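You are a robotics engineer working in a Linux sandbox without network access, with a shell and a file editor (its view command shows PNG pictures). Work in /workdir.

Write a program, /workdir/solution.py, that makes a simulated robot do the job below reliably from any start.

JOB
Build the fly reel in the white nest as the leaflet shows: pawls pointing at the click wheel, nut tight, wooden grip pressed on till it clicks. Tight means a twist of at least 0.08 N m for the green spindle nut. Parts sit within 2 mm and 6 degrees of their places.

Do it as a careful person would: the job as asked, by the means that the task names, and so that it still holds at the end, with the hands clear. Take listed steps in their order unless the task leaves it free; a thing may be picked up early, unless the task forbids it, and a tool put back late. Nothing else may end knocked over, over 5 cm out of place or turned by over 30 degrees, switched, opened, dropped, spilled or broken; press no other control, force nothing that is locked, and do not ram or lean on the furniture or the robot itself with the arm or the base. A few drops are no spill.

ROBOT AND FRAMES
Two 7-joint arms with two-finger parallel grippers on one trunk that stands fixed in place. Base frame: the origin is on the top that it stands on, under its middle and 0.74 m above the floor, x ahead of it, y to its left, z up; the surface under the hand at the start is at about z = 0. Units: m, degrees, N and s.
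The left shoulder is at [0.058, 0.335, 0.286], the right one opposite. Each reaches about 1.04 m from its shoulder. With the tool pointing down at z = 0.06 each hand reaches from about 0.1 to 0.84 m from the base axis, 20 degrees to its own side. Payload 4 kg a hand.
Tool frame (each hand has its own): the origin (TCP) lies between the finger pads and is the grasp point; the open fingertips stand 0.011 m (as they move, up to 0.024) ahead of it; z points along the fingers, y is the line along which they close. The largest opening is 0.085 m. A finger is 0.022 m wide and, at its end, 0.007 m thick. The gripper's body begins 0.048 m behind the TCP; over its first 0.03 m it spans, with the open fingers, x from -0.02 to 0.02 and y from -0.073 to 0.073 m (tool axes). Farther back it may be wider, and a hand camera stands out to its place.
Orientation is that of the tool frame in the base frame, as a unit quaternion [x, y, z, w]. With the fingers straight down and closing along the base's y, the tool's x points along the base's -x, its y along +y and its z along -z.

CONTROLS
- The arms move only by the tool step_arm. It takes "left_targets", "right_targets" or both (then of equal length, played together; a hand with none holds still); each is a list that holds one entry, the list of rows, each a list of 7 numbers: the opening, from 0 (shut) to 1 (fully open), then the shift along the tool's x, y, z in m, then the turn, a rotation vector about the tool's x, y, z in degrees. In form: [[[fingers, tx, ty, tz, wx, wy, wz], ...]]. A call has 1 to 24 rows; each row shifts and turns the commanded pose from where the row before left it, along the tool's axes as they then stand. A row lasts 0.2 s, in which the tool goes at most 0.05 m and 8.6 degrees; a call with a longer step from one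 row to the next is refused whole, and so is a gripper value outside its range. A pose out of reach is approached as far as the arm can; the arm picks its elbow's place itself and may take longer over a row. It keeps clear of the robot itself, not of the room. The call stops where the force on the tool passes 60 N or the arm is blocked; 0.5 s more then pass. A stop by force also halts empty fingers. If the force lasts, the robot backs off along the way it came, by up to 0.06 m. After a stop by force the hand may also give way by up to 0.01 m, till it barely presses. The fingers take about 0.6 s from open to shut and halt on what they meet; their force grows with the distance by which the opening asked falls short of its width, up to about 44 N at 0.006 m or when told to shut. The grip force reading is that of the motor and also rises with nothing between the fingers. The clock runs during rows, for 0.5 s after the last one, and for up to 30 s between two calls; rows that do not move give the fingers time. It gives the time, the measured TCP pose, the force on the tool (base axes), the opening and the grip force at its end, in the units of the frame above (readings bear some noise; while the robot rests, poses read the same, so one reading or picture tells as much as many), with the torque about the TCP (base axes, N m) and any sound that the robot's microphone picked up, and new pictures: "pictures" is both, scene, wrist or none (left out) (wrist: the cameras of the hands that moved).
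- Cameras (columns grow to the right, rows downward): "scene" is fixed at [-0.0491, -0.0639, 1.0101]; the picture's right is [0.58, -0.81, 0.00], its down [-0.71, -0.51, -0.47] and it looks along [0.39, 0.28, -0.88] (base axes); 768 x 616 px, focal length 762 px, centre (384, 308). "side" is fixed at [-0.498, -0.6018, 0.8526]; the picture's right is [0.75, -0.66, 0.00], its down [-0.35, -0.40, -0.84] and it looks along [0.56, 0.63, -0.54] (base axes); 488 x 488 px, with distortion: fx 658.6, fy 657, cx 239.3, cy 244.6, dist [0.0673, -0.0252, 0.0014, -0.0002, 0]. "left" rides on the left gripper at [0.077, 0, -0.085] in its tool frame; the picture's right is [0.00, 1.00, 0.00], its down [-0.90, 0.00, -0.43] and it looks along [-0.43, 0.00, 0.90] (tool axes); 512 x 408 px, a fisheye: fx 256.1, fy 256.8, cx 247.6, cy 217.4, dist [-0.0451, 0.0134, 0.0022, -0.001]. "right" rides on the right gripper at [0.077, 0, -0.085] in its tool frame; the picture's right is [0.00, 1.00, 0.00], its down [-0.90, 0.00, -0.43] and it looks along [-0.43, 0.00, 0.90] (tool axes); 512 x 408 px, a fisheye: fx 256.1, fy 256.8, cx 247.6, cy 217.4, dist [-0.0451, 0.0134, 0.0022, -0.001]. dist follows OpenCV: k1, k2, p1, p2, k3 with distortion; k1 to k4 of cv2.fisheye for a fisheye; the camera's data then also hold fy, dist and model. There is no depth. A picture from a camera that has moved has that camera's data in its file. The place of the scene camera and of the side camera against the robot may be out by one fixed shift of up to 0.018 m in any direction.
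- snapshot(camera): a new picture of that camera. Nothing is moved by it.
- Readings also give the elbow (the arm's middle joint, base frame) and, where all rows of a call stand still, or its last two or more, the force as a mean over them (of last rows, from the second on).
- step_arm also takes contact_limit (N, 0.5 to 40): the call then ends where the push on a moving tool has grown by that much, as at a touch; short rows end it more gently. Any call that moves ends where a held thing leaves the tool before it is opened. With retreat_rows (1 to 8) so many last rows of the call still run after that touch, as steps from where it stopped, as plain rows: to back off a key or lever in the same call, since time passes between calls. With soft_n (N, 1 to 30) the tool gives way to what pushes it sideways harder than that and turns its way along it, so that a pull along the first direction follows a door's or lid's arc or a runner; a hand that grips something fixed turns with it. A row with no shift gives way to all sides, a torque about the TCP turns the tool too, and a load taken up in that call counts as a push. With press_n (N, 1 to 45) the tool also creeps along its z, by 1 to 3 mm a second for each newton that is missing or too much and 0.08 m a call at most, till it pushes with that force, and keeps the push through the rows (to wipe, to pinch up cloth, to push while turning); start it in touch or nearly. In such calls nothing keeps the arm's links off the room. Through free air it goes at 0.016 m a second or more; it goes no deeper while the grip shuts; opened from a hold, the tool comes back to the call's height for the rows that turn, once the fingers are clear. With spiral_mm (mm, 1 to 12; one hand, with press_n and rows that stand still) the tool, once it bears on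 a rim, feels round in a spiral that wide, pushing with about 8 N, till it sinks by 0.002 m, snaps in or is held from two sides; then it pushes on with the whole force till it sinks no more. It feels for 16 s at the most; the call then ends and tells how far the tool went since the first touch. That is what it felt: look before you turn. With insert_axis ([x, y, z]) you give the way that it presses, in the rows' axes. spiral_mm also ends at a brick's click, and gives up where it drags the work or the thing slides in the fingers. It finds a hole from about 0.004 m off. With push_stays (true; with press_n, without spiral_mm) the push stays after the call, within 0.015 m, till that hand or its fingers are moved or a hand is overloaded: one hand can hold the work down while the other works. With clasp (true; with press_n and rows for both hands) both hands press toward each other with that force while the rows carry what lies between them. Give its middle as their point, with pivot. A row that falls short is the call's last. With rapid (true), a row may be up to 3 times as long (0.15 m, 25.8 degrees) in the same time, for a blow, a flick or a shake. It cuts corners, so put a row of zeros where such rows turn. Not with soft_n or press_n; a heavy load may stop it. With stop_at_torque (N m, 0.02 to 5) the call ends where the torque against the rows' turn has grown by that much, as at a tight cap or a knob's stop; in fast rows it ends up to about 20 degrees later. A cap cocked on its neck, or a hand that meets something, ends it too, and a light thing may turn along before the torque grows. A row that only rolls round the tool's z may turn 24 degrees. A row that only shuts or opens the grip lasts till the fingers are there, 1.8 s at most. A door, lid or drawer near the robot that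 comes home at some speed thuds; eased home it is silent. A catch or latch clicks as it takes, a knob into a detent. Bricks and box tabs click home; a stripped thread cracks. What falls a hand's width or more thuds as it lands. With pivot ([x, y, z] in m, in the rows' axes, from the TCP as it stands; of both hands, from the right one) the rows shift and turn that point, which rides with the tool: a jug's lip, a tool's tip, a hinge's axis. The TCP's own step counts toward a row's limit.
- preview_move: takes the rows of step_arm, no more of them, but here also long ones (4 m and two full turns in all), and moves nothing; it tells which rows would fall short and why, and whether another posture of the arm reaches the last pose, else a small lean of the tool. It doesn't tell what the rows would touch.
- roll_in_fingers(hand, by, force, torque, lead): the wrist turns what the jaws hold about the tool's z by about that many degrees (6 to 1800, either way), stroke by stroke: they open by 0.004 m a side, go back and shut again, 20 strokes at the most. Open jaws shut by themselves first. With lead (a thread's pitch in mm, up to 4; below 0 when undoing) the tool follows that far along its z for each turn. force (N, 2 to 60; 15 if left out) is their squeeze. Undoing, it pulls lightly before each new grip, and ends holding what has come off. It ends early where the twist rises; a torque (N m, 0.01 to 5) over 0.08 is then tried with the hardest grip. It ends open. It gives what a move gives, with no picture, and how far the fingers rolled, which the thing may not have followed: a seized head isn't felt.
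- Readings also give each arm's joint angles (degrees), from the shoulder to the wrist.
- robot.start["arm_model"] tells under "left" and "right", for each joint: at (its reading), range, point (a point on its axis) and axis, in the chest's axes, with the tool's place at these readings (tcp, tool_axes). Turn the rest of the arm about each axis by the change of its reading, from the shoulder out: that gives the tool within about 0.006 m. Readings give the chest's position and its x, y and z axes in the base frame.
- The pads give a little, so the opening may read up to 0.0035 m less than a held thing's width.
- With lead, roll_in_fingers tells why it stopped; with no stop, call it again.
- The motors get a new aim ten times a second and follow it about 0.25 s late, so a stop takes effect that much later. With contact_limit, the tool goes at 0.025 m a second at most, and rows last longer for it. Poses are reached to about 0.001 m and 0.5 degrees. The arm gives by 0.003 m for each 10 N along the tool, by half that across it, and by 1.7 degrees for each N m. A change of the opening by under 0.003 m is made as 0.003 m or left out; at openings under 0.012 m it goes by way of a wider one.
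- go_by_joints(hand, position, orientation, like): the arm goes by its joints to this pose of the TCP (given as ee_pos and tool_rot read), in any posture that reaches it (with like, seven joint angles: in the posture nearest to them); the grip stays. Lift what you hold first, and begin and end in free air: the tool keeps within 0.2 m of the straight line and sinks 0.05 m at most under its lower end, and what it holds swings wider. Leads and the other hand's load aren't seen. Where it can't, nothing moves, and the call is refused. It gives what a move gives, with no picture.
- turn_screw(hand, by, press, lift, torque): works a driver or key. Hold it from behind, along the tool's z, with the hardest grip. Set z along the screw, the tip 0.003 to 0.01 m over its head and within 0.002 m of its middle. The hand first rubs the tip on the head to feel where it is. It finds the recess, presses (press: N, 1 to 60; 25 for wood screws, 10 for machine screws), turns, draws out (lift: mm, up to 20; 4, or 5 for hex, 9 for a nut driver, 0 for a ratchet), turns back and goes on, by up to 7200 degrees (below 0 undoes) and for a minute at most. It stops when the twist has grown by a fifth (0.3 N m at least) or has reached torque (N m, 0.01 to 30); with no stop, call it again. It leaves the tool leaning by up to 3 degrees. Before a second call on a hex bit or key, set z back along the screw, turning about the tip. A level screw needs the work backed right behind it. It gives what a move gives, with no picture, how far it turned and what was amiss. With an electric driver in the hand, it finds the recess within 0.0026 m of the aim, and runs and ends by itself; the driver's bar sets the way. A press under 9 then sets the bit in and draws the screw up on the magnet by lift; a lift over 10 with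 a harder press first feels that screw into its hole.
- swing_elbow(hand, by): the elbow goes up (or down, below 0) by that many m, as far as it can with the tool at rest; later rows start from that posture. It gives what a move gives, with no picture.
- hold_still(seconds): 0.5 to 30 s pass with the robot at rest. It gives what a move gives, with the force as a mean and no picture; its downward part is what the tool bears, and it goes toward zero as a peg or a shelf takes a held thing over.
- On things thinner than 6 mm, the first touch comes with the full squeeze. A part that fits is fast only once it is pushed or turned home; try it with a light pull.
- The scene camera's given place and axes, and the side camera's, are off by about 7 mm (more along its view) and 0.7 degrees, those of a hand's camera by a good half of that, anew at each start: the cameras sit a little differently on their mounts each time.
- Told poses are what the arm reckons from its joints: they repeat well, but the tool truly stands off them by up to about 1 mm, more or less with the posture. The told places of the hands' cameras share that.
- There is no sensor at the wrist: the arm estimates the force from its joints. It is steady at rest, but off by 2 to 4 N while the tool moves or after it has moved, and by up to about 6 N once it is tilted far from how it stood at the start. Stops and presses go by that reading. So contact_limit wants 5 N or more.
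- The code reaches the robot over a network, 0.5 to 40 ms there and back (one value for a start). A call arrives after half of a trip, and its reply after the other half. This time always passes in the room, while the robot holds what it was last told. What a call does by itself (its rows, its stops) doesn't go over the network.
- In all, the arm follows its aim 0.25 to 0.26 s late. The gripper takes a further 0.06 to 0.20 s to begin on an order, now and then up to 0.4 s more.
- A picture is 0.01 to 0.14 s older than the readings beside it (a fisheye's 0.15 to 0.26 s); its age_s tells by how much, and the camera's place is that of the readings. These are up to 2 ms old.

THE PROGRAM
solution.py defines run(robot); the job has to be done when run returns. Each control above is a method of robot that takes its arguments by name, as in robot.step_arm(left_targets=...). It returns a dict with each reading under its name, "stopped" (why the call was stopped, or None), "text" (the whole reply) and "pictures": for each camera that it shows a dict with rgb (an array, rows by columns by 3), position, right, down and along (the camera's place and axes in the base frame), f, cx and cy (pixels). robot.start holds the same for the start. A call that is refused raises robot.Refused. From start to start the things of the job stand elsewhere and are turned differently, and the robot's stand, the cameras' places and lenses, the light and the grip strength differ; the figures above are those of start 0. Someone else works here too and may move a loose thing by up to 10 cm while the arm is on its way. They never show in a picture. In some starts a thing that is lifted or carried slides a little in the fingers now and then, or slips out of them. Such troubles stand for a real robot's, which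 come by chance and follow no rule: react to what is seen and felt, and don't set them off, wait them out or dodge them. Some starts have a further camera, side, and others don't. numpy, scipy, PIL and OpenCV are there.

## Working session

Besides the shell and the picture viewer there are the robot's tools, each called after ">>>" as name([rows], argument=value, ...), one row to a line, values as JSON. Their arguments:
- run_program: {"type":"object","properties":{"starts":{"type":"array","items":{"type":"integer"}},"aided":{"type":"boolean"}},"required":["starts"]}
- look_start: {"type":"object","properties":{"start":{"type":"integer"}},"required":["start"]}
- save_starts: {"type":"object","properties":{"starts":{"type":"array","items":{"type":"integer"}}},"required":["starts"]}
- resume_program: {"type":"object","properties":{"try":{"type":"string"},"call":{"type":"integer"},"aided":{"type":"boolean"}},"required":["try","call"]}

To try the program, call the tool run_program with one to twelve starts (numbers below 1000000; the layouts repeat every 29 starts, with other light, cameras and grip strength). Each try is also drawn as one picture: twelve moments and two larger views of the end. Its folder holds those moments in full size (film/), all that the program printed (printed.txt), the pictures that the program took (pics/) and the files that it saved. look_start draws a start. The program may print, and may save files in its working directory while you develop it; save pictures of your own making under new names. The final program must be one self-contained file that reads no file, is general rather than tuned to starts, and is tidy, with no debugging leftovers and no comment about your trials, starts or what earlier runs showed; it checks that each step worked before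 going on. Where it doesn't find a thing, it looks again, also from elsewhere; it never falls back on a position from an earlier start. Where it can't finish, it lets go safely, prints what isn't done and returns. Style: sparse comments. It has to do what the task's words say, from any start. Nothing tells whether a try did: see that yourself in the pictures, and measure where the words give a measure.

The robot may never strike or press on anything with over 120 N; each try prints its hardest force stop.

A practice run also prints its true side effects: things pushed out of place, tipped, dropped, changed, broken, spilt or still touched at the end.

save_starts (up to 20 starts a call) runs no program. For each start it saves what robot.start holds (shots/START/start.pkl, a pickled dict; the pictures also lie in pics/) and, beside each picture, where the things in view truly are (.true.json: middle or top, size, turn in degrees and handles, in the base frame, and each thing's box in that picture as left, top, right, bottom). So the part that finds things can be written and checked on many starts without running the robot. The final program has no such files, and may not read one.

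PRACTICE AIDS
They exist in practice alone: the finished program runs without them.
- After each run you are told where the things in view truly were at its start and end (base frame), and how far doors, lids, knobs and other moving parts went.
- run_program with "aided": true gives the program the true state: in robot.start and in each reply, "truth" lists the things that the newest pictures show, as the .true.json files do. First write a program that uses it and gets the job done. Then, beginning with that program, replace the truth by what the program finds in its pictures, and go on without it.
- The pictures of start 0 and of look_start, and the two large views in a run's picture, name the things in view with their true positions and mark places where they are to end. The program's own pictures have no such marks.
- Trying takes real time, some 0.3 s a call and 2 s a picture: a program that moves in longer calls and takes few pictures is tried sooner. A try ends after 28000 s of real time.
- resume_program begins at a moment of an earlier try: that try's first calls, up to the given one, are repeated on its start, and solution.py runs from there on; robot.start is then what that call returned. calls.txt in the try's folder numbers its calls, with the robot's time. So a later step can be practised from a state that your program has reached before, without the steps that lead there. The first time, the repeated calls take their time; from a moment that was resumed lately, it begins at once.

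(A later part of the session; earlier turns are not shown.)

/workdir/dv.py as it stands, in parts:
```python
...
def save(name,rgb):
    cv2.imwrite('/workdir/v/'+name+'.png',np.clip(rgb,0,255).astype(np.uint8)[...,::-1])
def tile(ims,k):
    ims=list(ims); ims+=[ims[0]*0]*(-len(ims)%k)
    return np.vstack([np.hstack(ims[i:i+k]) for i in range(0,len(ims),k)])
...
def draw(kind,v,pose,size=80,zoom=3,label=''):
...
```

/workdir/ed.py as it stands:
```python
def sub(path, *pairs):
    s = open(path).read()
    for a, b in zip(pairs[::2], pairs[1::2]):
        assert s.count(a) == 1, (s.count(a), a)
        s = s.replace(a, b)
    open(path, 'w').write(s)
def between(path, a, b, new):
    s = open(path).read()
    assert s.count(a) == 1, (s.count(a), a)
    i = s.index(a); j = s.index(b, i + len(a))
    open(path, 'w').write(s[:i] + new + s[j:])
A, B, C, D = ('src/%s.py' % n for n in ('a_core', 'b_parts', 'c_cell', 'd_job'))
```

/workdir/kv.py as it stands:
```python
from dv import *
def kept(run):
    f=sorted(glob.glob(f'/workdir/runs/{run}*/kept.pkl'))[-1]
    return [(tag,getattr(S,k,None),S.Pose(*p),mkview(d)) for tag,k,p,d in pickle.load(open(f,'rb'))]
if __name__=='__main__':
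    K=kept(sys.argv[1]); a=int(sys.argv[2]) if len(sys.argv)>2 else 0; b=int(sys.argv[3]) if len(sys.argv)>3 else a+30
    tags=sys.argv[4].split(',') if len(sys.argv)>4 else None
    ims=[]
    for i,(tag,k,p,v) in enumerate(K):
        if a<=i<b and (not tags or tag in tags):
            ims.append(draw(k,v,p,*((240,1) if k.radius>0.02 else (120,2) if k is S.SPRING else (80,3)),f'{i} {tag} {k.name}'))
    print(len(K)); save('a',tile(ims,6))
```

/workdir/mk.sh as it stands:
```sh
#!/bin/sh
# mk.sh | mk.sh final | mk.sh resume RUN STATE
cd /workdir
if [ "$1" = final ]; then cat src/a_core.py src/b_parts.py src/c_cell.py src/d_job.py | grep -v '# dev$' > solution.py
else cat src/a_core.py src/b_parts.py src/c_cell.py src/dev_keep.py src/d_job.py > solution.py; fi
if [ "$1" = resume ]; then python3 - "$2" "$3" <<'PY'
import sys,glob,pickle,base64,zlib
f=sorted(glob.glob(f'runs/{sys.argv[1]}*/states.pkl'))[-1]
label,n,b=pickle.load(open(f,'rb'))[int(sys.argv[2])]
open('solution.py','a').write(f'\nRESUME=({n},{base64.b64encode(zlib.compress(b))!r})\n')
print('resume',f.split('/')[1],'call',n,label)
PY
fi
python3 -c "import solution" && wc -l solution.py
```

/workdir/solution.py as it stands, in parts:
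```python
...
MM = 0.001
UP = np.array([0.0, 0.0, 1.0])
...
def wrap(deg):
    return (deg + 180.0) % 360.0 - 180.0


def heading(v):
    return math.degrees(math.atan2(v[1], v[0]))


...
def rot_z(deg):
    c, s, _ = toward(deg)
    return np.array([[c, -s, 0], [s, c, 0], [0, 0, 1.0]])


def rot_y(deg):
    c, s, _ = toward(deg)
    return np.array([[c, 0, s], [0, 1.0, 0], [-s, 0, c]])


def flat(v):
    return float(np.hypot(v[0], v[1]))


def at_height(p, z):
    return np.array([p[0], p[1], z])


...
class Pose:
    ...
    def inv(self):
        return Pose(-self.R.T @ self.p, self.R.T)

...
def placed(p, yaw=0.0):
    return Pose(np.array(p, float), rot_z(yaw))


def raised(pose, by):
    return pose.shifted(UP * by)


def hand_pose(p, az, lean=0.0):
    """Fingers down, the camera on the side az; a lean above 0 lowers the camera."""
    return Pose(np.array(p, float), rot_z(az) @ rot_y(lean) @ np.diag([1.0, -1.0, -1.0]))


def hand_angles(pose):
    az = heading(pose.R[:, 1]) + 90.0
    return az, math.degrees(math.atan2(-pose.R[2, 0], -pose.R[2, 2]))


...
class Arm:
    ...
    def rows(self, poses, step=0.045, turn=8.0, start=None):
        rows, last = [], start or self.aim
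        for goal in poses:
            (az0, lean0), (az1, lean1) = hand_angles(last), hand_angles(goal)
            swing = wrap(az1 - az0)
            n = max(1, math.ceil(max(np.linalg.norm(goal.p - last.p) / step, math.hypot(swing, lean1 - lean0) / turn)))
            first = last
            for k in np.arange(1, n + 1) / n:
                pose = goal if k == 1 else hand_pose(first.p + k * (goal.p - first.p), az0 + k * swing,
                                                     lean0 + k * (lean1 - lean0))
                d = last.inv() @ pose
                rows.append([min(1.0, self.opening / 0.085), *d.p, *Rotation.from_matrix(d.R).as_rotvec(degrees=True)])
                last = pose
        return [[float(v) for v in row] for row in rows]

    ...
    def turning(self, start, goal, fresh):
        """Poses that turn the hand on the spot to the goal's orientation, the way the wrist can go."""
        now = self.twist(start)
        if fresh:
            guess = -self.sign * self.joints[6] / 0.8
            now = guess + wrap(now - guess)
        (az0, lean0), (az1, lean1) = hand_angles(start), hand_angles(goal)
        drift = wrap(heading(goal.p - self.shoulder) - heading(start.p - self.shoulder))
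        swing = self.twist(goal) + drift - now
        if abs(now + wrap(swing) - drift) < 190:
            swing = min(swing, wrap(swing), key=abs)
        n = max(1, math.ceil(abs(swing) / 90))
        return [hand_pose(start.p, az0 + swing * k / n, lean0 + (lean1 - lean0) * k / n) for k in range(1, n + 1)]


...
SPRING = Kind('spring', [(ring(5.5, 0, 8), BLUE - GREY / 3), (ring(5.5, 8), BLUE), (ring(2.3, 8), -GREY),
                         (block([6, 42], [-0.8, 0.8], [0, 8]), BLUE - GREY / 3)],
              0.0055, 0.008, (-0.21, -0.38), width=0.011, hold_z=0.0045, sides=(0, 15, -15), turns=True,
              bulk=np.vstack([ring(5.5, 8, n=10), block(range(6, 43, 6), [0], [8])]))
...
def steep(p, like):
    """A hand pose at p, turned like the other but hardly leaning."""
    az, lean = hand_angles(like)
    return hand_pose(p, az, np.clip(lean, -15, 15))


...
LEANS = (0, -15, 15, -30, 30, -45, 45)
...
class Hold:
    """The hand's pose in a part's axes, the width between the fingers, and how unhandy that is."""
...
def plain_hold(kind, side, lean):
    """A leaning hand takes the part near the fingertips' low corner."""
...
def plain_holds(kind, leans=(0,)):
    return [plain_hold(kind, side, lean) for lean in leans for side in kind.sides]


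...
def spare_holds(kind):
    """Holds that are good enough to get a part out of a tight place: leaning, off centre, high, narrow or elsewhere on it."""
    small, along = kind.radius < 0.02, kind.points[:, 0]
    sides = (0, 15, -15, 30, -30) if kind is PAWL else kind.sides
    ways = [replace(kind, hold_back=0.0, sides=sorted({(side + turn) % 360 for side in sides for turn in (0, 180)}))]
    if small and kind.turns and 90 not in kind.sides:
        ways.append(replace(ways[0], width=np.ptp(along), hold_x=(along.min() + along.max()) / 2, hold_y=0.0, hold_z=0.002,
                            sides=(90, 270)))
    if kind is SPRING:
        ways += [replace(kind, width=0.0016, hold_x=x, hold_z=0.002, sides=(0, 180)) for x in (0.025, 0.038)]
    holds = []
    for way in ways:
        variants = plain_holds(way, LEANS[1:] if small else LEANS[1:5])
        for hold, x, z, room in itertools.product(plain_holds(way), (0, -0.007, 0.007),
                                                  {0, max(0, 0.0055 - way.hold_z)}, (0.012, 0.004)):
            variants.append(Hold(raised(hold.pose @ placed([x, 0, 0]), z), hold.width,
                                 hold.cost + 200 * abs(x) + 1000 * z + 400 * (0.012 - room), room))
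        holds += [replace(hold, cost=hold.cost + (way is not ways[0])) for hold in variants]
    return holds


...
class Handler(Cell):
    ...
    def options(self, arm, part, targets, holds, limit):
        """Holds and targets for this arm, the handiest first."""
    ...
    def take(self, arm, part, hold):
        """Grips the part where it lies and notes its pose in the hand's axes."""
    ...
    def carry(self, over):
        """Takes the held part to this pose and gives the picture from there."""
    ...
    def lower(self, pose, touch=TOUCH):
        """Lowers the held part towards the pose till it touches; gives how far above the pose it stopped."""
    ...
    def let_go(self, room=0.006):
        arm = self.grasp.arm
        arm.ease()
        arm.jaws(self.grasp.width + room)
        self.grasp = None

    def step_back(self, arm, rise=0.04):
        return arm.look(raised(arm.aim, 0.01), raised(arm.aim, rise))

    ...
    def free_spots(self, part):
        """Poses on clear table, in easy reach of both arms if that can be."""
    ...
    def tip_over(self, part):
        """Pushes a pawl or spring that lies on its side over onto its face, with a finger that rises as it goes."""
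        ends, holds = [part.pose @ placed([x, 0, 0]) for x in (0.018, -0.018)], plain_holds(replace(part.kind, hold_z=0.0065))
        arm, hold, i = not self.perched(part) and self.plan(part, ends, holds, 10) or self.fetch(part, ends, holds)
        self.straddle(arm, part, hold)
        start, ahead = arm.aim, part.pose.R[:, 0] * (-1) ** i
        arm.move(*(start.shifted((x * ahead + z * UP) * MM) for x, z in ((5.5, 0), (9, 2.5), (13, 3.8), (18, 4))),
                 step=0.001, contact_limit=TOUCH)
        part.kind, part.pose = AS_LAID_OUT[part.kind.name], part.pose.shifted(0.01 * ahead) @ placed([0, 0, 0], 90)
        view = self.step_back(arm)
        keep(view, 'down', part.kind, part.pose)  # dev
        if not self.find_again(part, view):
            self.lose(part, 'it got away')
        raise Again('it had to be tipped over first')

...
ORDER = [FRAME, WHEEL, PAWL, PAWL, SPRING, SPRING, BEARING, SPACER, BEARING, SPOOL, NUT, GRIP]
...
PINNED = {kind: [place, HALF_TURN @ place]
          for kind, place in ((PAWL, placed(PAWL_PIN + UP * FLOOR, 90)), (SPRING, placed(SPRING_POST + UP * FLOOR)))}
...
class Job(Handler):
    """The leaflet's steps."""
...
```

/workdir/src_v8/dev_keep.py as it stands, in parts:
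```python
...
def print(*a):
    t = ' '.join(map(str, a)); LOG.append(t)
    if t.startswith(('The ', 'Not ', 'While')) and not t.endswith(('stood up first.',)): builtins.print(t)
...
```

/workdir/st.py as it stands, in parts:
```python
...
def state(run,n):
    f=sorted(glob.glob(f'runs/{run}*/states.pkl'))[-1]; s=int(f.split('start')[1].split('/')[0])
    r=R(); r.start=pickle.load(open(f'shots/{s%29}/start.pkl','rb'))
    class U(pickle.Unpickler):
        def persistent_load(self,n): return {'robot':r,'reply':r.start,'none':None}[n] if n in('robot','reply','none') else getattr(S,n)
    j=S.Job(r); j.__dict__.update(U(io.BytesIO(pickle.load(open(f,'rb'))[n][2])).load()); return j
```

```bash
cd /workdir && grep -v "preview" runs/068_start109*/log.txt | cut -c1-220 | head -30;  python3 - <<'E'
from kv import *
K=kept('068_start109')
ims=[draw(k,v,p,160,3,f'{i} {tag}') for i,(tag,k,p,v) in enumerate(K) if 'spring' in k.name]
print(len(ims)); save('a',tile(ims[:8],4))
for i,(tag,k,p,v) in enumerate(K[:10]): print(i,tag,[(t['centre'],t['yaw'],t['tilt']) for t in v.truth or [] if 'pawl' in t['name']][1:3])
E
```

```text
== state 0 spring call 151
   SHORT [444.96 334.31 220.  ] [140.  -0.] [519.6 445.8 198.1] [140.  -0.] [-2.9  0.3 -2.4] [1.2, 28.8, 23.4, 91.1, -12.2, 62.6, -115.0] {}
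stock 1 / 1 [('spri', 330, 113, 19, 0.66)]
plan spring right [77. -0.] [90. -0.] [18.25  0.   23.33] 48 1.2 [ 28.  56. -65.  58.  49.  90. 102.]
  seen [-0.12 -2.76] 14.1 0.62
  seen [-0.   -0.59] 4.6 0.44
  down [ 0.05  0.93 -0.28] False [-1.4  0.1 -1.2]
  closed 0.0 0.15 [-0.5   0.25 -1.07] -1.6
The spring once more: the fingers did not get it.
== state 1 spring call 175
plan spring right [21. -0.] [15. -0.] [ 0.   0.  28.7] 11 0.2 [ 33.  56. -44.  87.  44.  56.   6.]
  seen [12.51  1.12] -14.3 0.6
The spring once more: it lay elsewhere.
== state 2 spring call 178
The spring once more: it seemed to lie out of reach.
== state 3 spring call 178
stock 1 / 1 [('spri', 343, 112, 10, 0.6)]
Not done: the spring lies out of reach. Still to fit: spring
The verdict: 11 seen; frame z 0.037 tilt 0 odd: [('pawl spring', np.float64(12.7), 2.0, 0), ('small spool bearing', np.float64(189.7), 0, 0), ('red pawl', np.float64(3.6), 86.0, 0), ('small spool bearing', np.float64(253
4
0 survey [([0.347, 0.11, 0.021], -94.0, 16), ([0.355, 0.12, 0.014], -93.0, 0)]
1 survey [([0.347, 0.11, 0.021], -94.0, 16), ([0.355, 0.12, 0.014], -93.0, 0)]
2 survey [([0.347, 0.11, 0.021], -94.0, 16), ([0.355, 0.12, 0.014], -93.0, 0)]
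3 survey [([0.347, 0.11, 0.021], -94.0, 16), ([0.355, 0.12, 0.014], -93.0, 0)]
4 survey [([0.347, 0.11, 0.021], -94.0, 16), ([0.355, 0.12, 0.014], -93.0, 0)]
5 survey [([0.347, 0.11, 0.021], -94.0, 16), ([0.355, 0.12, 0.014], -93.0, 0)]
6 take [([0.347, 0.11, 0.021], -94.0, 16), ([0.355, 0.12, 0.014], -93.0, 0)]
7 take [([0.347, 0.11, 0.021], -94.0, 16), ([0.355, 0.12, 0.014], -93.0, 0)]
8 closed [([0.361, 0.109, 0.014], -97.0, 0), ([0.35, 0.118, 0.014], -9.0, 0)]
9 take [([0.361, 0.109, 0.014], -97.0, 0), ([0.35, 0.118, 0.014], -9.0, 0)]
```

View /workdir/v/a.png

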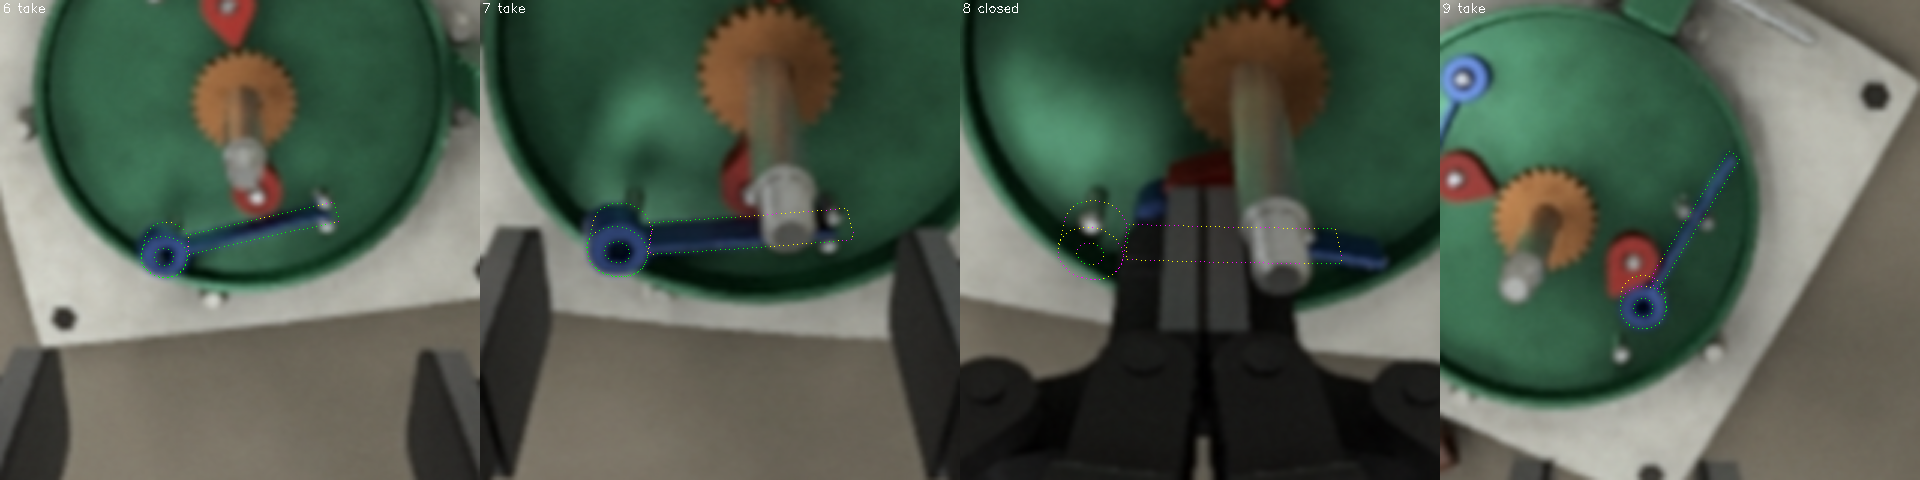

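```bash
cd /workdir && cat st.py; python3 - <<'E'
from ed import *
between(D,"    if kind is SPRING:\n        ways +=","    return holds\n",'''    if kind is SPRING:
        ways += [replace(kind, width=0.0016, hold_x=x * MM, hold_z=0.002, sides=(0, 180)) for x in (15, 25, 32, 38)]
    holds = []
    for way in ways:
        variants = [(hold, x, z) for hold in plain_holds(way) for x in (0, -0.007, 0.007) for z in {0, max(0, 0.0055 - way.hold_z)}]
        variants += itertools.product(plain_holds(way, LEANS[1:] if small else LEANS[1:5]), [0], {0, 0.003 * kind.turns * small})
        for (hold, x, z), room in itertools.product(variants, (0.012, 0.004)):
            cost = hold.cost + 200 * abs(x) + 1000 * z + 400 * (0.012 - room) + (way is not ways[0]) + 3 * (way.width > 0.04)
            holds.append(Hold(raised(hold.pose @ placed([x, 0, 0]), z), hold.width, cost, room))
''')
E
./mk.sh; cat > t.py <<'E'
from st import *
import solution as S, time
job=state('068_start109',2)
part=job.parts[0]
t=time.time()
H=S.spare_holds(part.kind)
for arm in job.arms:
    o=job.options(arm,part,job.free_spots(part),H,45)
    print(len(H),[(round(c,1),(h.pose.p*1000).round().tolist(),np.round(S.hand_angles(h.pose)).tolist(),h.width,h.room) for c,h,_ in o[:3]])
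print(time.time()-t)
E
python3 t.py
```

```text
from kv import *
import io
exec(compile(open('src/d_job.py').read(),'d','exec'),S.__dict__)
class R: pass
def state(run,n):
    f=sorted(glob.glob(f'runs/{run}*/states.pkl'))[-1]; s=int(f.split('start')[1].split('/')[0])
    r=R(); r.start=pickle.load(open(f'shots/{s%29}/start.pkl','rb'))
    class U(pickle.Unpickler):
        def persistent_load(self,n): return {'robot':r,'reply':r.start,'none':None}[n] if n in('robot','reply','none') else getattr(S,n)
    j=S.Job(r); j.__dict__.update(U(io.BytesIO(pickle.load(open(f,'rb'))[n][2])).load()); return j
1791 solution.pyTraceback (most recent call last):
  File "/workdir/t.py", line 8, in <module>
    o=job.options(arm,part,job.free_spots(part),H,45)
  File "d", line 89, in options
  File "/workdir/src/a_core.py", line 72, in __matmul__
    return np.asarray(other, float) @ self.R.T + self.p
           ~~~~~~~~~~^^^^^^^^^^^^^^
TypeError: float() argument must be a string or a real number, not 'Pose'
```

```bash
cd /workdir && sed -i 's/import solution as S, time/import time/' t.py && python3 t.py
```

```text
576 [(np.float64(9.4), [-7.0, -2.0, 29.0], [15.0, -45.0], 0.011, 0.012), (np.float64(10.4), [-7.0, -2.0, 29.0], [195.0, 45.0], 0.011, 0.012), (np.float64(12.1), [-4.0, -1.0, 31.0], [15.0, -30.0], 0.011, 0.004)]
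576 [(np.float64(12.0), [-7.0, -2.0, 29.0], [15.0, -45.0], 0.011, 0.012), (np.float64(13.0), [-7.0, -2.0, 29.0], [195.0, 45.0], 0.011, 0.012), (np.float64(14.2), [-4.0, -1.0, 31.0], [15.0, -30.0], 0.011, 0.004)]
1.1950252056121826
```

```bash
cd /workdir && ./mk.sh resume 063_start101 5; cat >> solution.py <<'E'
ORDER[5:]=[]
E
```

```text
resume 063_start101 call 115 spring
1793 solution.py
```

>>> resume_program(try="063_start101", call=115, aided=true)

```text
start 101: the program ran to its end; ended at 373 s after 35 calls; force stops 0; side effects: none; picture: runs/069_start101/film.png
truly, at the start (base frame, m): fly reel frame middle [0.197, 0.36, 0.031], turned -71.0 degrees; bronze click wheel middle [0.137, 0.138, 0.004], turned -96.0 degrees; red pawl middle [0.155, -0.016, 0.004], turned -54.0 degrees; pawl spring middle [0.514, -0.071, 0.004], turned 2.0 degrees; small spool bearing middle [0.402, 0.398, 0.004], turned -15.0 degrees; red pawl middle [0.205, 0.007, 0.004], turned -159.0 degrees; pawl spring middle [0.243, -0.152, 0.004], turned -64.0 degrees; small spool bearing middle [0.37, 0.312, 0.004], turned 128.0 degrees; brass bearing spacer middle [0.467, 0.189, 0.007], turned 117.0 degrees; fly reel spool middle [0.34, -0.003, 0.02], turned -36.0 degrees; green spindle nut middle [0.317, 0.305, 0.007], turned -84.0 degrees; wooden grip middle [0.266, 0.169, 0.007], turned 90.0 degrees; fly reel leaflet middle [0.614, 0.195, 0.133], turned -85.0 degrees; knurled rotor nut middle [0.409, -0.167, 0.007], turned -85.0 degrees; winged drag nut middle [0.463, -0.213, 0.01], turned -85.0 degrees; rusty bearing middle [0.339, -0.173, 0.006], turned -85.0 degrees
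truly, at the end (base frame, m): fly reel frame middle [0.35, 0.174, 0.037], turned -85.0 degrees; bronze click wheel middle [0.342, 0.173, 0.016], turned -104.0 degrees; red pawl middle [0.344, 0.153, 0.014], turned -85.0 degrees; pawl spring middle [0.341, 0.141, 0.014], turned -85.0 degrees; small spool bearing middle [0.402, 0.398, 0.004], turned -15.0 degrees; red pawl middle [0.34, 0.194, 0.014], turned 96.0 degrees; pawl spring middle [0.243, -0.152, 0.004], turned -64.0 degrees; small spool bearing middle [0.37, 0.312, 0.004], turned 128.0 degrees; brass bearing spacer middle [0.467, 0.189, 0.007], turned 117.0 degrees; fly reel spool middle [0.34, -0.003, 0.02], turned -36.0 degrees; green spindle nut middle [0.317, 0.305, 0.007], turned -84.0 degrees; wooden grip middle [0.266, 0.169, 0.007], turned 90.0 degrees; care kit case middle [0.255, 0.683, 0.012], turned -85.0 degrees; care kit leaflet middle [0.509, 0.749, 0.133], turned -85.0 degrees; bearing tube middle [0.077, 0.589, 0.029], turned -85.0 degrees
The fly reel is built.
The verdict: 11 seen; frame z 0.037 tilt 0 odd: [('small spool bearing', np.float64(233.3), 0, 0), ('pawl spring', np.float64(309.9), 21.0, 0), ('small spool bearing', np.float64(142.8), 0, 0), ('brass bearing spacer', np.float64(128.8), 0, 0), ('fly reel spool', np.float64(177.6), 49.0, 0), ('green spindle nut', np.float64(146.5), 0, 0), ('wooden grip', np.float64(101.9), 0, 86)]
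```

```bash
cd /workdir && grep -v "preview" runs/069_*/log.txt | cut -c1-160 | head -40
```

```text
== state 0 spring call 115
   SHORT [428.5  -19.94 220.  ] [180.  -0.] [428.3 -19.3 208.8] [180.  -0.] [ 1.4  0.4 -0.6] [1.5, 54.1, -81.7, 86.1, 53.4, 85.5, 96.5] {}
stock 1 / 1 [('spri', 451, 65, 0, 0.69)]
plan spring left [105.  -0.] [20. -0.] [ 0.   0.  26.7] 11 4.2 [  53.   13.   57.  119.    3.   68. -136.]
  seen [ 0.5  -0.11] -0.2 0.58
  seen [ 0.11 -0.27] -0.0 0.52
  down [-0.34 -0.98  0.  ] False [ 1.2 -1.  -0.5]
  closed 0.0108 0.36 [1.11 0.31 0.17] -1.5
  carried 0.0108 0.62 [ 0.01 -0.29  0.  ] 0.8
  base [-0.2   0.39] 0.46 0.44
  lowered [-0.88  0.    1.47] False [ 0.5 -0.8  3.9] 
  base [-1.2  -0.22] -0.31 0.48
  placed [ 0.33 -0.37] -0.9 0.57
The fly reel is built.
The verdict: 11 seen; frame z 0.037 tilt 0 odd: [('small spool bearing', np.float64(233.3), 0, 0), ('pawl spring', np.float64(309.9), 21.0, 0), ('small spool be
```

```bash
cd /workdir && cat > x_lay.py <<'E'
ORDER[6:]=[]
_build=Job.build
def build(self):
    for part in list(self.parts):
        if part.kind in PINNED:
          try:
            k=part.kind; along=k.points[:,0]
            way=replace(k,hold_back=0.0,width=np.ptp(along),hold_x=(along.min()+along.max())/2,hold_z=0.002)
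            for side,sg in ((90,1),(270,-1)):
                hold=plain_hold(way,side,35); hold.cost=0
                Rx=Rotation.from_rotvec([sg*math.radians(80),0,0]).as_matrix()
                tilt=Pose(-UP*(k.points@Rx.T)[:,2].min()+0.003*UP,Rx)
                targets=[s@tilt for s in self.free_spots(part)]
                plan=self.plan(part,targets,[hold],10)
                if plan: break
            else:
                print('The lay: no plan'); continue
            arm,hold,i=plan
            self.take(arm,part,hold)
            self.carry(raised(targets[i],0.02)); self.lower(raised(targets[i],-0.002),5); self.let_go(0.012); self.step_back(arm)
            part.pose=placed(at_height(targets[i].p,0),targets[i].yaw)
            print('The lay:',[(t['name'],t['tilt']) for t in arm.reply['truth'] if 'pawl' in t['name'] and flat(np.array(t['centre'])-part.pose.p)<0.035])
          except Again as why: print('The lay failed',why)
    self.fallen|={'pawl','spring'}; self.parts=[]
    _build(self)
Job.build=build
E
./mk.sh resume 065_start108 2; cat x_lay.py >> solution.py
```

```text
resume 065_start108 call 72 pawl
1793 solution.py
```

>>> resume_program(try="065_start108", call=0, aided=true)

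```text
refused: call: 1 to 297 in that try
```

>>> resume_program(try="065_start108", call=72, aided=true)

```text
start 108: the program ran to its end; ended at 233 s after 31 calls; force stops 0; side effects: none; picture: runs/070_start108/film.png
truly, at the start (base frame, m): fly reel frame middle [0.394, 0.43, 0.031], turned 151.0 degrees; bronze click wheel middle [0.167, -0.003, 0.004], turned 32.0 degrees; red pawl middle [0.341, 0.082, 0.004], turned -21.0 degrees; pawl spring middle [0.452, 0.157, 0.004], turned -171.0 degrees; small spool bearing middle [0.17, 0.422, 0.004], turned -125.0 degrees; red pawl middle [0.095, -0.007, 0.004], turned 22.0 degrees; pawl spring middle [0.222, 0.067, 0.004], turned 172.0 degrees; small spool bearing middle [0.285, 0.358, 0.004], turned -8.0 degrees; brass bearing spacer middle [0.265, -0.004, 0.007], turned -121.0 degrees; fly reel spool middle [0.401, -0.024, 0.02], turned 110.0 degrees; green spindle nut middle [0.201, 0.128, 0.007], turned 4.0 degrees; wooden grip middle [0.244, 0.159, 0.007], turned 17.0 degrees; knurled rotor nut middle [0.365, -0.157, 0.007], turned -91.0 degrees; rusty bearing middle [0.295, -0.156, 0.006], turned -91.0 degrees; fly reel leaflet middle [0.602, 0.186, 0.133], turned -91.0 degrees; winged drag nut middle [0.415, -0.207, 0.01], turned -91.0 degrees
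truly, at the end (base frame, m): fly reel frame middle [0.337, 0.188, 0.037], turned -91.0 degrees; bronze click wheel middle [0.328, 0.188, 0.016], turned 76.0 degrees; red pawl middle [0.327, 0.051, 0.004], turned -30.0 degrees; pawl spring middle [0.452, 0.157, 0.004], turned -171.0 degrees; small spool bearing middle [0.17, 0.422, 0.004], turned -125.0 degrees; red pawl middle [0.203, -0.022, 0.004], turned 38.0 degrees; pawl spring middle [0.222, 0.067, 0.004], turned 172.0 degrees; small spool bearing middle [0.285, 0.358, 0.004], turned -8.0 degrees; brass bearing spacer middle [0.265, -0.004, 0.007], turned -121.0 degrees; fly reel spool middle [0.401, -0.024, 0.02], turned 110.0 degrees; green spindle nut middle [0.201, 0.128, 0.007], turned 4.0 degrees; wooden grip middle [0.244, 0.159, 0.007], turned 17.0 degrees; orange wax stick middle [0.175, 0.902, 0.028], turned -91.0 degrees; gear brush middle [0.105, 0.882, 0.045], turned -91.0 degrees; pink swab carton middle [0.104, 0.748, 0.031], turned -91.0 degrees; yellow grease jar middle [0.104, 0.823, 0.021], turned -91.0 degrees
The lay: [('red pawl', 180)]
Not done: row 19 steps farther than a row can; nothing moved. Still to fit: pawl, pawl, spring, spring
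The verdict: 11 seen; frame z 0.037 tilt 0 odd: [('red pawl', np.float64(116.4), 61.0, 180), ('pawl spring', np.float64(127.9), 80.0, 0), ('small spool bearing', np.float64(283.4), 0, 0), ('red pawl', np.float64(291.4), 67.0, 0), ('pawl spring', np.float64(136.7), 83.0, 0), ('small spool bearing', np.float64(176.5), 0, 0), ('brass bearing spacer', np.float64(204.3), 0, 0), ('fly reel spool', np.float64(225.0), 159.0, 0), ('green spindle nut', np.float64(153.2), 0, 0), ('wooden grip', np.float64(100.7), 0, 86)]
```

```bash
cd /workdir && sed -i 's/((90,1),(270,-1))/((90,-1),(270,1))/' x_lay.py; ./mk.sh resume 065_start108 2; cat x_lay.py >> solution.py
```

```text
resume 065_start108 call 72 pawl
1793 solution.py
```

>>> resume_program(try="065_start108", call=72, aided=true)

```text
start 108: the program ran to its end; ended at 221 s after 27 calls; force stops 0; side effects: none; picture: runs/071_start108/film.png
truly, at the start (base frame, m): fly reel frame middle [0.394, 0.43, 0.031], turned 151.0 degrees; bronze click wheel middle [0.167, -0.003, 0.004], turned 32.0 degrees; red pawl middle [0.341, 0.082, 0.004], turned -21.0 degrees; pawl spring middle [0.452, 0.157, 0.004], turned -171.0 degrees; small spool bearing middle [0.17, 0.422, 0.004], turned -125.0 degrees; red pawl middle [0.095, -0.007, 0.004], turned 22.0 degrees; pawl spring middle [0.222, 0.067, 0.004], turned 172.0 degrees; small spool bearing middle [0.285, 0.358, 0.004], turned -8.0 degrees; brass bearing spacer middle [0.265, -0.004, 0.007], turned -121.0 degrees; fly reel spool middle [0.401, -0.024, 0.02], turned 110.0 degrees; green spindle nut middle [0.201, 0.128, 0.007], turned 4.0 degrees; wooden grip middle [0.244, 0.159, 0.007], turned 17.0 degrees; knurled rotor nut middle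 [0.365, -0.157, 0.007], turned -91.0 degrees; rusty bearing middle [0.295, -0.156, 0.006], turned -91.0 degrees; fly reel leaflet middle [0.602, 0.186, 0.133], turned -91.0 degrees; winged drag nut middle [0.415, -0.207, 0.01], turned -91.0 degrees
truly, at the end (base frame, m): fly reel frame middle [0.337, 0.188, 0.037], turned -91.0 degrees; bronze click wheel middle [0.328, 0.188, 0.016], turned 76.0 degrees; red pawl middle [0.278, 0.069, 0.004], turned 9.0 degrees; pawl spring middle [0.452, 0.157, 0.004], turned -171.0 degrees; small spool bearing middle [0.17, 0.422, 0.004], turned -125.0 degrees; red pawl middle [0.095, -0.007, 0.004], turned 22.0 degrees; pawl spring middle [0.222, 0.067, 0.004], turned 172.0 degrees; small spool bearing middle [0.285, 0.358, 0.004], turned -8.0 degrees; brass bearing spacer middle [0.265, -0.004, 0.007], turned -121.0 degrees; fly reel spool middle [0.401, -0.024, 0.02], turned 110.0 degrees; green spindle nut middle [0.201, 0.128, 0.007], turned 4.0 degrees; wooden grip middle [0.244, 0.159, 0.007], turned 17.0 degrees; orange wax stick middle [0.175, 0.902, 0.028], turned -91.0 degrees; gear brush middle [0.105, 0.882, 0.045], turned -91.0 degrees; pink swab carton middle [0.104, 0.748, 0.031], turned -91.0 degrees; yellow grease jar middle [0.104, 0.823, 0.021], turned -91.0 degrees
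Not done: row 1 steps farther than a row can; nothing moved. Still to fit: pawl, pawl, spring, spring
The verdict: 11 seen; frame z 0.037 tilt 0 odd: [('red pawl', np.float64(86.4), 70.0, 0), ('pawl spring', np.float64(127.9), 80.0, 0), ('small spool bearing', np.float64(283.4), 0, 0), ('red pawl', np.float64(291.4), 67.0, 0), ('pawl spring', np.float64(136.7), 83.0, 0), ('small spool bearing', np.float64(176.5), 0, 0), ('brass bearing spacer', np.float64(204.3), 0, 0), ('fly reel spool', np.float64(225.0), 159.0, 0), ('green spindle nut', np.float64(153.2), 0, 0), ('wooden grip', np.float64(100.7), 0, 86)]
```

```bash
cd /workdir && python3 - <<'E'
from ed import *
sub(A,'''def hand_pose(p, az, lean=0.0):
    """Fingers down, the camera on the side az; a lean above 0 lowers the camera."""
    return Pose(np.array(p, float), rot_z(az) @ rot_y(lean) @ np.diag([1.0, -1.0, -1.0]))
''','''def hand_pose(p, az, lean=0.0, roll=0.0):
    """Fingers down, the camera on the side az; a lean above 0 lowers the camera."""
    turn = rot_z(az - 90) @ rot_y(roll) @ rot_z(90) @ rot_y(lean)
    return Pose(np.array(p, float), turn @ np.diag([1.0, -1.0, -1.0]))
''','''    az = heading(pose.R[:, 1]) + 90.0
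    return az, math.degrees(math.atan2(-pose.R[2, 0], -pose.R[2, 2]))
''','''    x, y, z = -pose.R[2]
    return np.r_[heading(pose.R[:, 1]) + 90.0, np.degrees([math.atan2(x, z), math.asin(y)])]
''')
between(A,"            (az0, lean0), (az1, lean1) = hand_angles(last), hand_angles(goal)\n","                d = last.inv() @ pose",
'''            p, angles = last.p, hand_angles(last)
            change = wrap(hand_angles(goal) - angles)
            sweep = np.linalg.norm(change) * (1 + (abs(angles[2]) + abs(change[2])) / 100)
            n = max(1, math.ceil(max(np.linalg.norm(goal.p - p) / step, sweep / turn)))
            for k in np.arange(1, n + 1) / n:
                pose = hand_pose(p + k * (goal.p - p), *(angles + k * change))
''')
sub(A,"        (az0, lean0), (az1, lean1) = hand_angles(start), hand_angles(goal)\n","        (az0, lean0, _), (_, lean1, _) = hand_angles(start), hand_angles(goal)\n")
sub(C,"    az, lean = hand_angles(like)","    az, lean, _ = hand_angles(like)")
E
grep -n "hand_angles" src/[a-d]_*.py | grep -v "# dev" | cut -c1-150; ./mk.sh resume 065_start108 2; cat x_lay.py >> solution.py; python3 -c "
import solution as S, numpy as np
for a in ([10,20,5],[-170,-60,-12],[250,45,30]): print(S.hand_angles(S.hand_pose([0,0,0],*a)))"
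```

```text
src/a_core.py:99:def hand_angles(pose):
src/a_core.py:187:        return wrap(hand_angles(pose)[0] - heading(pose.p - self.shoulder))
src/a_core.py:192:            p, angles = last.p, hand_angles(last)
src/a_core.py:193:            change = wrap(hand_angles(goal) - angles)
src/a_core.py:330:        (az0, lean0, _), (_, lean1, _) = hand_angles(start), hand_angles(goal)
src/c_cell.py:36:    az, lean, _ = hand_angles(like)
src/d_job.py:396:            base.pose = pose.shifted(0.0007 * toward(hand_angles(view.hand)[0])) if base.kind is FRAME else pin_side(view, pose)
resume 065_start108 call 72 pawl
1793 solution.py
[10. 20.  5.]
[190. -60. -12.]
[250.  45.  30.]
```

>>> resume_program(try="065_start108", call=72, aided=true)

```text
start 108: the program ran to its end; ended at 625 s after 182 calls; force stops 2, the hardest at 81 N; side effects: none; picture: runs/072_start108/film.png
truly, at the start (base frame, m): fly reel frame middle [0.394, 0.43, 0.031], turned 151.0 degrees; bronze click wheel middle [0.167, -0.003, 0.004], turned 32.0 degrees; red pawl middle [0.341, 0.082, 0.004], turned -21.0 degrees; pawl spring middle [0.452, 0.157, 0.004], turned -171.0 degrees; small spool bearing middle [0.17, 0.422, 0.004], turned -125.0 degrees; red pawl middle [0.095, -0.007, 0.004], turned 22.0 degrees; pawl spring middle [0.222, 0.067, 0.004], turned 172.0 degrees; small spool bearing middle [0.285, 0.358, 0.004], turned -8.0 degrees; brass bearing spacer middle [0.265, -0.004, 0.007], turned -121.0 degrees; fly reel spool middle [0.401, -0.024, 0.02], turned 110.0 degrees; green spindle nut middle [0.201, 0.128, 0.007], turned 4.0 degrees; wooden grip middle [0.244, 0.159, 0.007], turned 17.0 degrees; knurled rotor nut middle [0.365, -0.157, 0.007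], turned -91.0 degrees; rusty bearing middle [0.295, -0.156, 0.006], turned -91.0 degrees; fly reel leaflet middle [0.602, 0.186, 0.133], turned -91.0 degrees; winged drag nut middle [0.415, -0.207, 0.01], turned -91.0 degrees
truly, at the end (base frame, m): fly reel frame middle [0.336, 0.188, 0.037], turned -90.0 degrees; bronze click wheel middle [0.328, 0.188, 0.016], turned 77.0 degrees; red pawl middle [0.328, 0.209, 0.014], turned 90.0 degrees; pawl spring middle [0.332, 0.219, 0.014], turned -90.0 degrees; small spool bearing middle [0.17, 0.422, 0.004], turned -125.0 degrees; red pawl middle [0.328, 0.167, 0.014], turned -90.0 degrees; pawl spring middle [0.324, 0.157, 0.014], turned -89.0 degrees; small spool bearing middle [0.285, 0.358, 0.004], turned -7.0 degrees; brass bearing spacer middle [0.265, -0.004, 0.007], turned -121.0 degrees; fly reel spool middle [0.401, -0.024, 0.02], turned 110.0 degrees; green spindle nut middle [0.201, 0.128, 0.007], turned 4.0 degrees; wooden grip middle [0.244, 0.159, 0.007], turned 17.0 degrees; pink swab carton middle [0.104, 0.748, 0.031], turned -91.0 degrees; white oiler middle [0.103, 0.68, 0.04], turned -91.0 degrees; care kit case middle [0.284, 0.699, 0.012], turned -91.0 degrees; bearing tube middle [0.103, 0.626, 0.029], turned -91.0 degrees
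The lay failed the hand did not get there
The lay: no plan
The lay failed the hand did not get there
The lay failed the hand did not get there
The pawl once more: it had to be tipped over first.
The pawl once more: it had to be tipped over first.
The pawl once more: it lay elsewhere.
The spring once more: it had to be tipped over first.
The spring once more: it had to be tipped over first.
The fly reel is built.
The verdict: 11 seen; frame z 0.037 tilt 0 odd: [('red pawl', np.float64(0.2), 0.0, 180), ('pawl spring', np.float64(0.2), 0.0, 180), ('small spool bearing', np.float64(283.0), 0, 0), ('small spool bearing', np.float64(176.4), 0, 0), ('brass bearing spacer', np.float64(203.9), 0, 0), ('fly reel spool', np.float64(225.2), 160.0, 0), ('green spindle nut', np.float64(152.3), 0, 0), ('wooden grip', np.float64(100.4), 0, 86)]
```

```bash
cd /workdir && grep -v "preview\|^stock\|base\|placed" runs/072_*/log.txt | cut -c1-190 | head -70
```

```text
plan pawl left [242.  35.  -0.] [210. 115.  -0.] [ 2.15  4.87 27.43] 16 4.2 [ -3.  26. -40. 128.  30.  35.  32.]
  seen [ 0.29 -0.45] 6.7 0.66
  seen [ 0.24 -0.05] 3.8 0.45
  down [ 0.19 -0.08  0.47] False [-0.6  0.5  1.1]
  closed 0.016 0.22 [ 0.02 -0.03 -1.49] 0.1
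The lay failed the hand did not get there
The lay: no plan
plan spring left [188.  35.  -0.] [ 90. 115.  -0.] [18.25 -3.23 25.08] 48 3.9 [ 50.  26.   1.  65.  -0.  89. -44.]
  seen [ 0.29 -0.03] 0.9 0.58
  seen [ 0.41 -0.09] -0.5 0.4
  down [-0.78 -0.61 -0.28] False [ 0.5  0.7 -0.4]
  closed 0.0475 0.3 [-0.11  0.01  0.06] -0.2
The lay failed the hand did not get there
plan spring left [-8. 35. -0.] [ 90. 115.  -0.] [18.25  3.23 25.08] 48 0.2 [-53.  77.  -8.  92. -40. 104. -12.]
  seen [-0.12 -0.82] -0.2 0.61
  seen [-0.43  0.06] 0.3 0.51
  down [-0.28  0.46  0.32] False [-0.1 -0.8  1. ]
  closed 0.0475 0.43 [ 0.02  1.09 -0.18] -0.4
The lay failed the hand did not get there
== state 0 pawl call 131
  carried 0.0475 0.5 [-0.1  -0.16  0.  ] 0.2
  lowered [-0.87  0.43  3.45] True [-0.9 -1.1  1.3] thudthud
  seen [-1.02  0.34] -0.2 0.59
   unwound [-58.5, 27.4, 21.0, 63.9, -9.7, 90.4, -37.7]
plan pawl right [91. -0. -0.] [91. -0. -0.] [ 0.   0.  30.7] 8 3.0 [ 36.  61. -70.  49.  56.  96.  98.]
  seen [-0.06 -0.56] 0.9 0.57
  seen [-0.11  0.23] 1.8 0.45
  down [-0.28 -0.08 -0.1 ] False [-0.8  0.5  0. ]
  seen [-0.51 -0.04] -97.2 0.58
The pawl once more: it had to be tipped over first.
== state 1 pawl call 164
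plan pawl right [86. -0. -0.] [86. -0. -0.] [ 0.   0.  30.7] 8 1.5 [ 30.  55. -56.  92.  51.  61.  -7.]
  seen [-0.24 -0.07] 0.3 0.58
  seen [0.14 0.17] -2.4 0.49
  down [ 0.11  0.38 -0.6 ] False [-0.7  1.4  1.1]
  seen [1.2  0.12] 32.4 0.56
The pawl once more: it had to be tipped over first.
== state 2 pawl call 171
plan pawl right [-80.  -0.  -0.] [74. -0. -0.] [-3.86  1.04 26.7 ] 12 4.2 [ 29.  55. -54.  90.  49.  61. -12.]
  seen [ 0.06 -0.13] -0.3 0.64
  seen [-0.21  0.58] 0.5 0.4
  down [ 0.09 -0.23  0.4 ] False [-0.2  0.2  1.6]
  closed 0.0121 0.18 [-0.57  0.38 -0.54] 0.0
  carried 0.0121 0.22 [ 0.15  0.42 -0.  ] 0.0
  lowered [-0.89  0.46  7.67] True [-0.9  1.4  0.4] 
== state 3 pawl call 187
plan pawl right [220. -30.  -0.] [180. -30.  -0.] [-0.   -4.15 27.76] 8 3.3 [ 44.  61. -49.  64.  44.  73. -14.]
  seen [ 1.27 -0.98] 71.4 0.68
The pawl once more: it lay elsewhere.
== state 4 pawl call 191
   unwound [-58.8, 27.3, 20.0, 63.8, -8.9, 90.3, -38.2]
plan pawl left [ 7. -0. -0.] [256.  -0.  -0.] [-3.86  1.04 26.7 ] 12 9.6 [ 24.  33. -50.  64.  25.  93. -62.]
  seen [ 0.4  -0.01] -1.7 0.62
  seen [-0.37  0.2 ] -1.2 0.28
  down [ 0.79 -0.63  0.2 ] False [-0.2 -1.1  0.5]
  closed 0.0121 0.15 [ 0.62 -0.32 -0.04] 0.2
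  carried 0.0121 0.22 [ 0.22 -0.17 -0.  ] -0.0
  lowered [ 0.18 -0.14 -0.04] False [1.2 0.1 1.1] 
== state 5 spring call 211
plan spring left [-45.  -0.  -0.] [16. -0. -0.] [ 0.   0.  26.7] 11 3.9 [-16.  47. -75. 126.  59.  56.   8.]
  seen [ 0.49 -0.42] -0.1 0.64
  seen [ 0.13 -0.51] 0.0 0.5
  down [ 0.01 -0.07  0.3 ] False [ 0.3 -0.2  1.3]
  closed 0.0108 0.32 [-0.32 -0.27 -0.69] -0.0
  carried 0.0108 0.63 [-0.15 -0.05 -0.  ] 0.1
  lowered [-0.73 -0.23  1.01] True [-0.5  0.3  1.1] 
== state 6 spring call 223
plan spring left [ 3. -0. -0.] [ 3. -0. -0.] [ 0.   0.  30.7] 8 2.5 [  2.  28. -44. 129.  34.  35. -86.]
  seen [-4.86  0.08] -2.3 0.58
  seen [-1.12 -0.21] -0.6 0.51
```

```bash
cd /workdir && grep -n "SHORT\|state 0\|spiral" runs/072_*/log.txt | cut -c1-110,170-300;  grep -v "preview\|^stock\|  base\|placed" runs/072_*/log.txt | cut -c1-120 | sed -n '/state 6/,$p' | head -24
```

```text
6:   SHORT [283.08  11.02  29.09] [210. 115.  -0.] [271.2   1.4 120.5] [210. 103.   0.] [-1.7 -0.5  5. ] [102. in row 3 (left hand): the force on the tool passed its limit at 81 N (the readings are from after the stop); the commanded pose is
7:   SHORT [283.08  11.02  29.09] [210. 115.  -0.] [268.1  -1.6 125.7] [210. 106.   1.] [ 2.1 -0.5 -1.6] [102.d in row 2 (left hand): the arm was blocked (hand on something outside); the commanded pose is now the measured one', 'the left wri
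8:   SHORT [283.08  11.02  29.09] [210. 115.  -0.] [270.1   1.8 118.1] [209. 103.   0.] [-0.3  0.  -0.4] [102. in row 19 (left hand): the force on the tool passed its limit at 72 N (the readings are from after the stop); the commanded pose i
24:   SHORT [368.69 363.36  29.57] [ 90. 115.   0.] [370.8 376.5 128.9] [ 91. 101.  -0.] [ 1.2 -1.5  0.2] [-50ped in row 10 (left hand): the arm was blocked (forearm on something outside); the commanded pose is now the measured one', 'the le
25:   SHORT [368.69 363.36  29.57] [ 90. 115.   0.] [370.9 376.7 129.6] [ 91. 103.  -0.] [ 1.4  0.3 -1.1] [-51ped in row 2 (left hand): the arm was blocked (forearm on something outside); the commanded pose is now the measured one', 'the lef
26:   SHORT [368.69 363.36  29.57] [ 90. 115.   0.] [371.  374.3 126.4] [ 90. 100.  -1.] [ 0.4 -1.2 -1.7] [-53pped in row 16 (left hand): the arm was blocked (forearm on something outside); the commanded pose is now the measured one', 'the l
33:   SHORT [390.35 363.57  30.61] [ 90. 115.   0.] [393.7 368.8 115.1] [ 90. 100.  -1.] [ 0.1 -0.6  0.7] [-52pped in row 17 (left hand): the arm was blocked (forearm on something outside); the commanded pose is now the measured one', 'the l
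34:   SHORT [390.35 363.57  30.61] [ 90. 115.   0.] [394.3 372.  120.1] [ 90. 101.  -1.] [ 0.5 -1.3 -0.7] [-52opped in row 2 (left hand): the arm was blocked (forearm on something outside); the commanded pose is now the measured one', 'the l
35:   SHORT [390.35 363.57  30.61] [ 90. 115.   0.] [393.1 372.  113.3] [ 91. 100.   0.] [ 1.2 -1.6 -0.3] [-52pped in row 16 (left hand): the arm was blocked (forearm on something outside); the commanded pose is now the measured one', 'the l
37:== state 0 pawl call 131
65:   spiral {'stopped': 'stopped in row 3 (right hand): it sank and bears again, or is held from two sides; t went since the first touch': [-0.0002, -0.0022, -0.0105], 'hardest press of base, trunk or arm so far': '70 N', 'stops so far': '9
== state 6 spring call 223
plan spring left [ 3. -0. -0.] [ 3. -0. -0.] [ 0.   0.  30.7] 8 2.5 [  2.  28. -44. 129.  34.  35. -86.]
  seen [-4.86  0.08] -2.3 0.58
  seen [-1.12 -0.21] -0.6 0.51
  down [-0.62 -0.3  -0.4 ] False [0.2 0.4 1.7]
  seen [-0.27 -3.23] -89.1 0.43
The spring once more: it had to be tipped over first.
== state 7 spring call 230
plan spring left [ 1. -0. -0.] [ 1. -0. -0.] [ 0.   0.  30.7] 8 2.7 [-44.  29. -46. 137.  45.  29. -40.]
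  seen [0.8  0.24] 1.5 0.52
  seen [-2.85  0.06] -0.0 0.48
  down [-0.55 -0.08 -0.2 ] False [0.3 0.  1.4]
  seen [8.1  5.87] -1.9 0.54
The spring once more: it had to be tipped over first.
== state 8 spring call 237
plan spring left [195.  -0.  -0.] [195.  -0.  -0.] [ 0.   0.  26.7] 11 7.7 [-45.  29. -46. 138.  46.  29. -41.]
  seen [-0.52 -0.06] -0.4 0.54
  seen [-0.14  0.11] 0.2 0.42
  down [-0.44 -0.09  0.2 ] False [ 0.5 -0.3  0.5]
  closed 0.0108 0.3 [-0.4  -0.06 -0.29] 0.1
  carried 0.0108 0.48 [ 0.12 -0.12 -0.  ] 0.4
  lowered [-0.16  0.44  1.31] False [-1.1  0.3  4.7] 
The fly reel is built.
The verdict: 11 seen; frame z 0.037 tilt 0 odd: [('red pawl', np.float64(0.2), 0.0, 180), ('pawl spring', np.float64(0.2
```

```bash
cd /workdir && python3 - <<'E'
from ed import *
sub(D,"((5.5, 0), (9, 2.5), (13, 3.8), (18, 4))","((5, 0), (15, 5.5), (18, 5.5))","hold_z=0.0065))","hold_z=0.006))")
E
sed -i 's/((90,-1),(270,1))/((90,1),(270,-1))/; s/+0.003\*UP,Rx/,Rx/; s/radians(80)/radians(78)/' x_lay.py; ./mk.sh resume 065_start108 2; cat x_lay.py >> solution.py
```

```text
resume 065_start108 call 72 pawl
1793 solution.py
```

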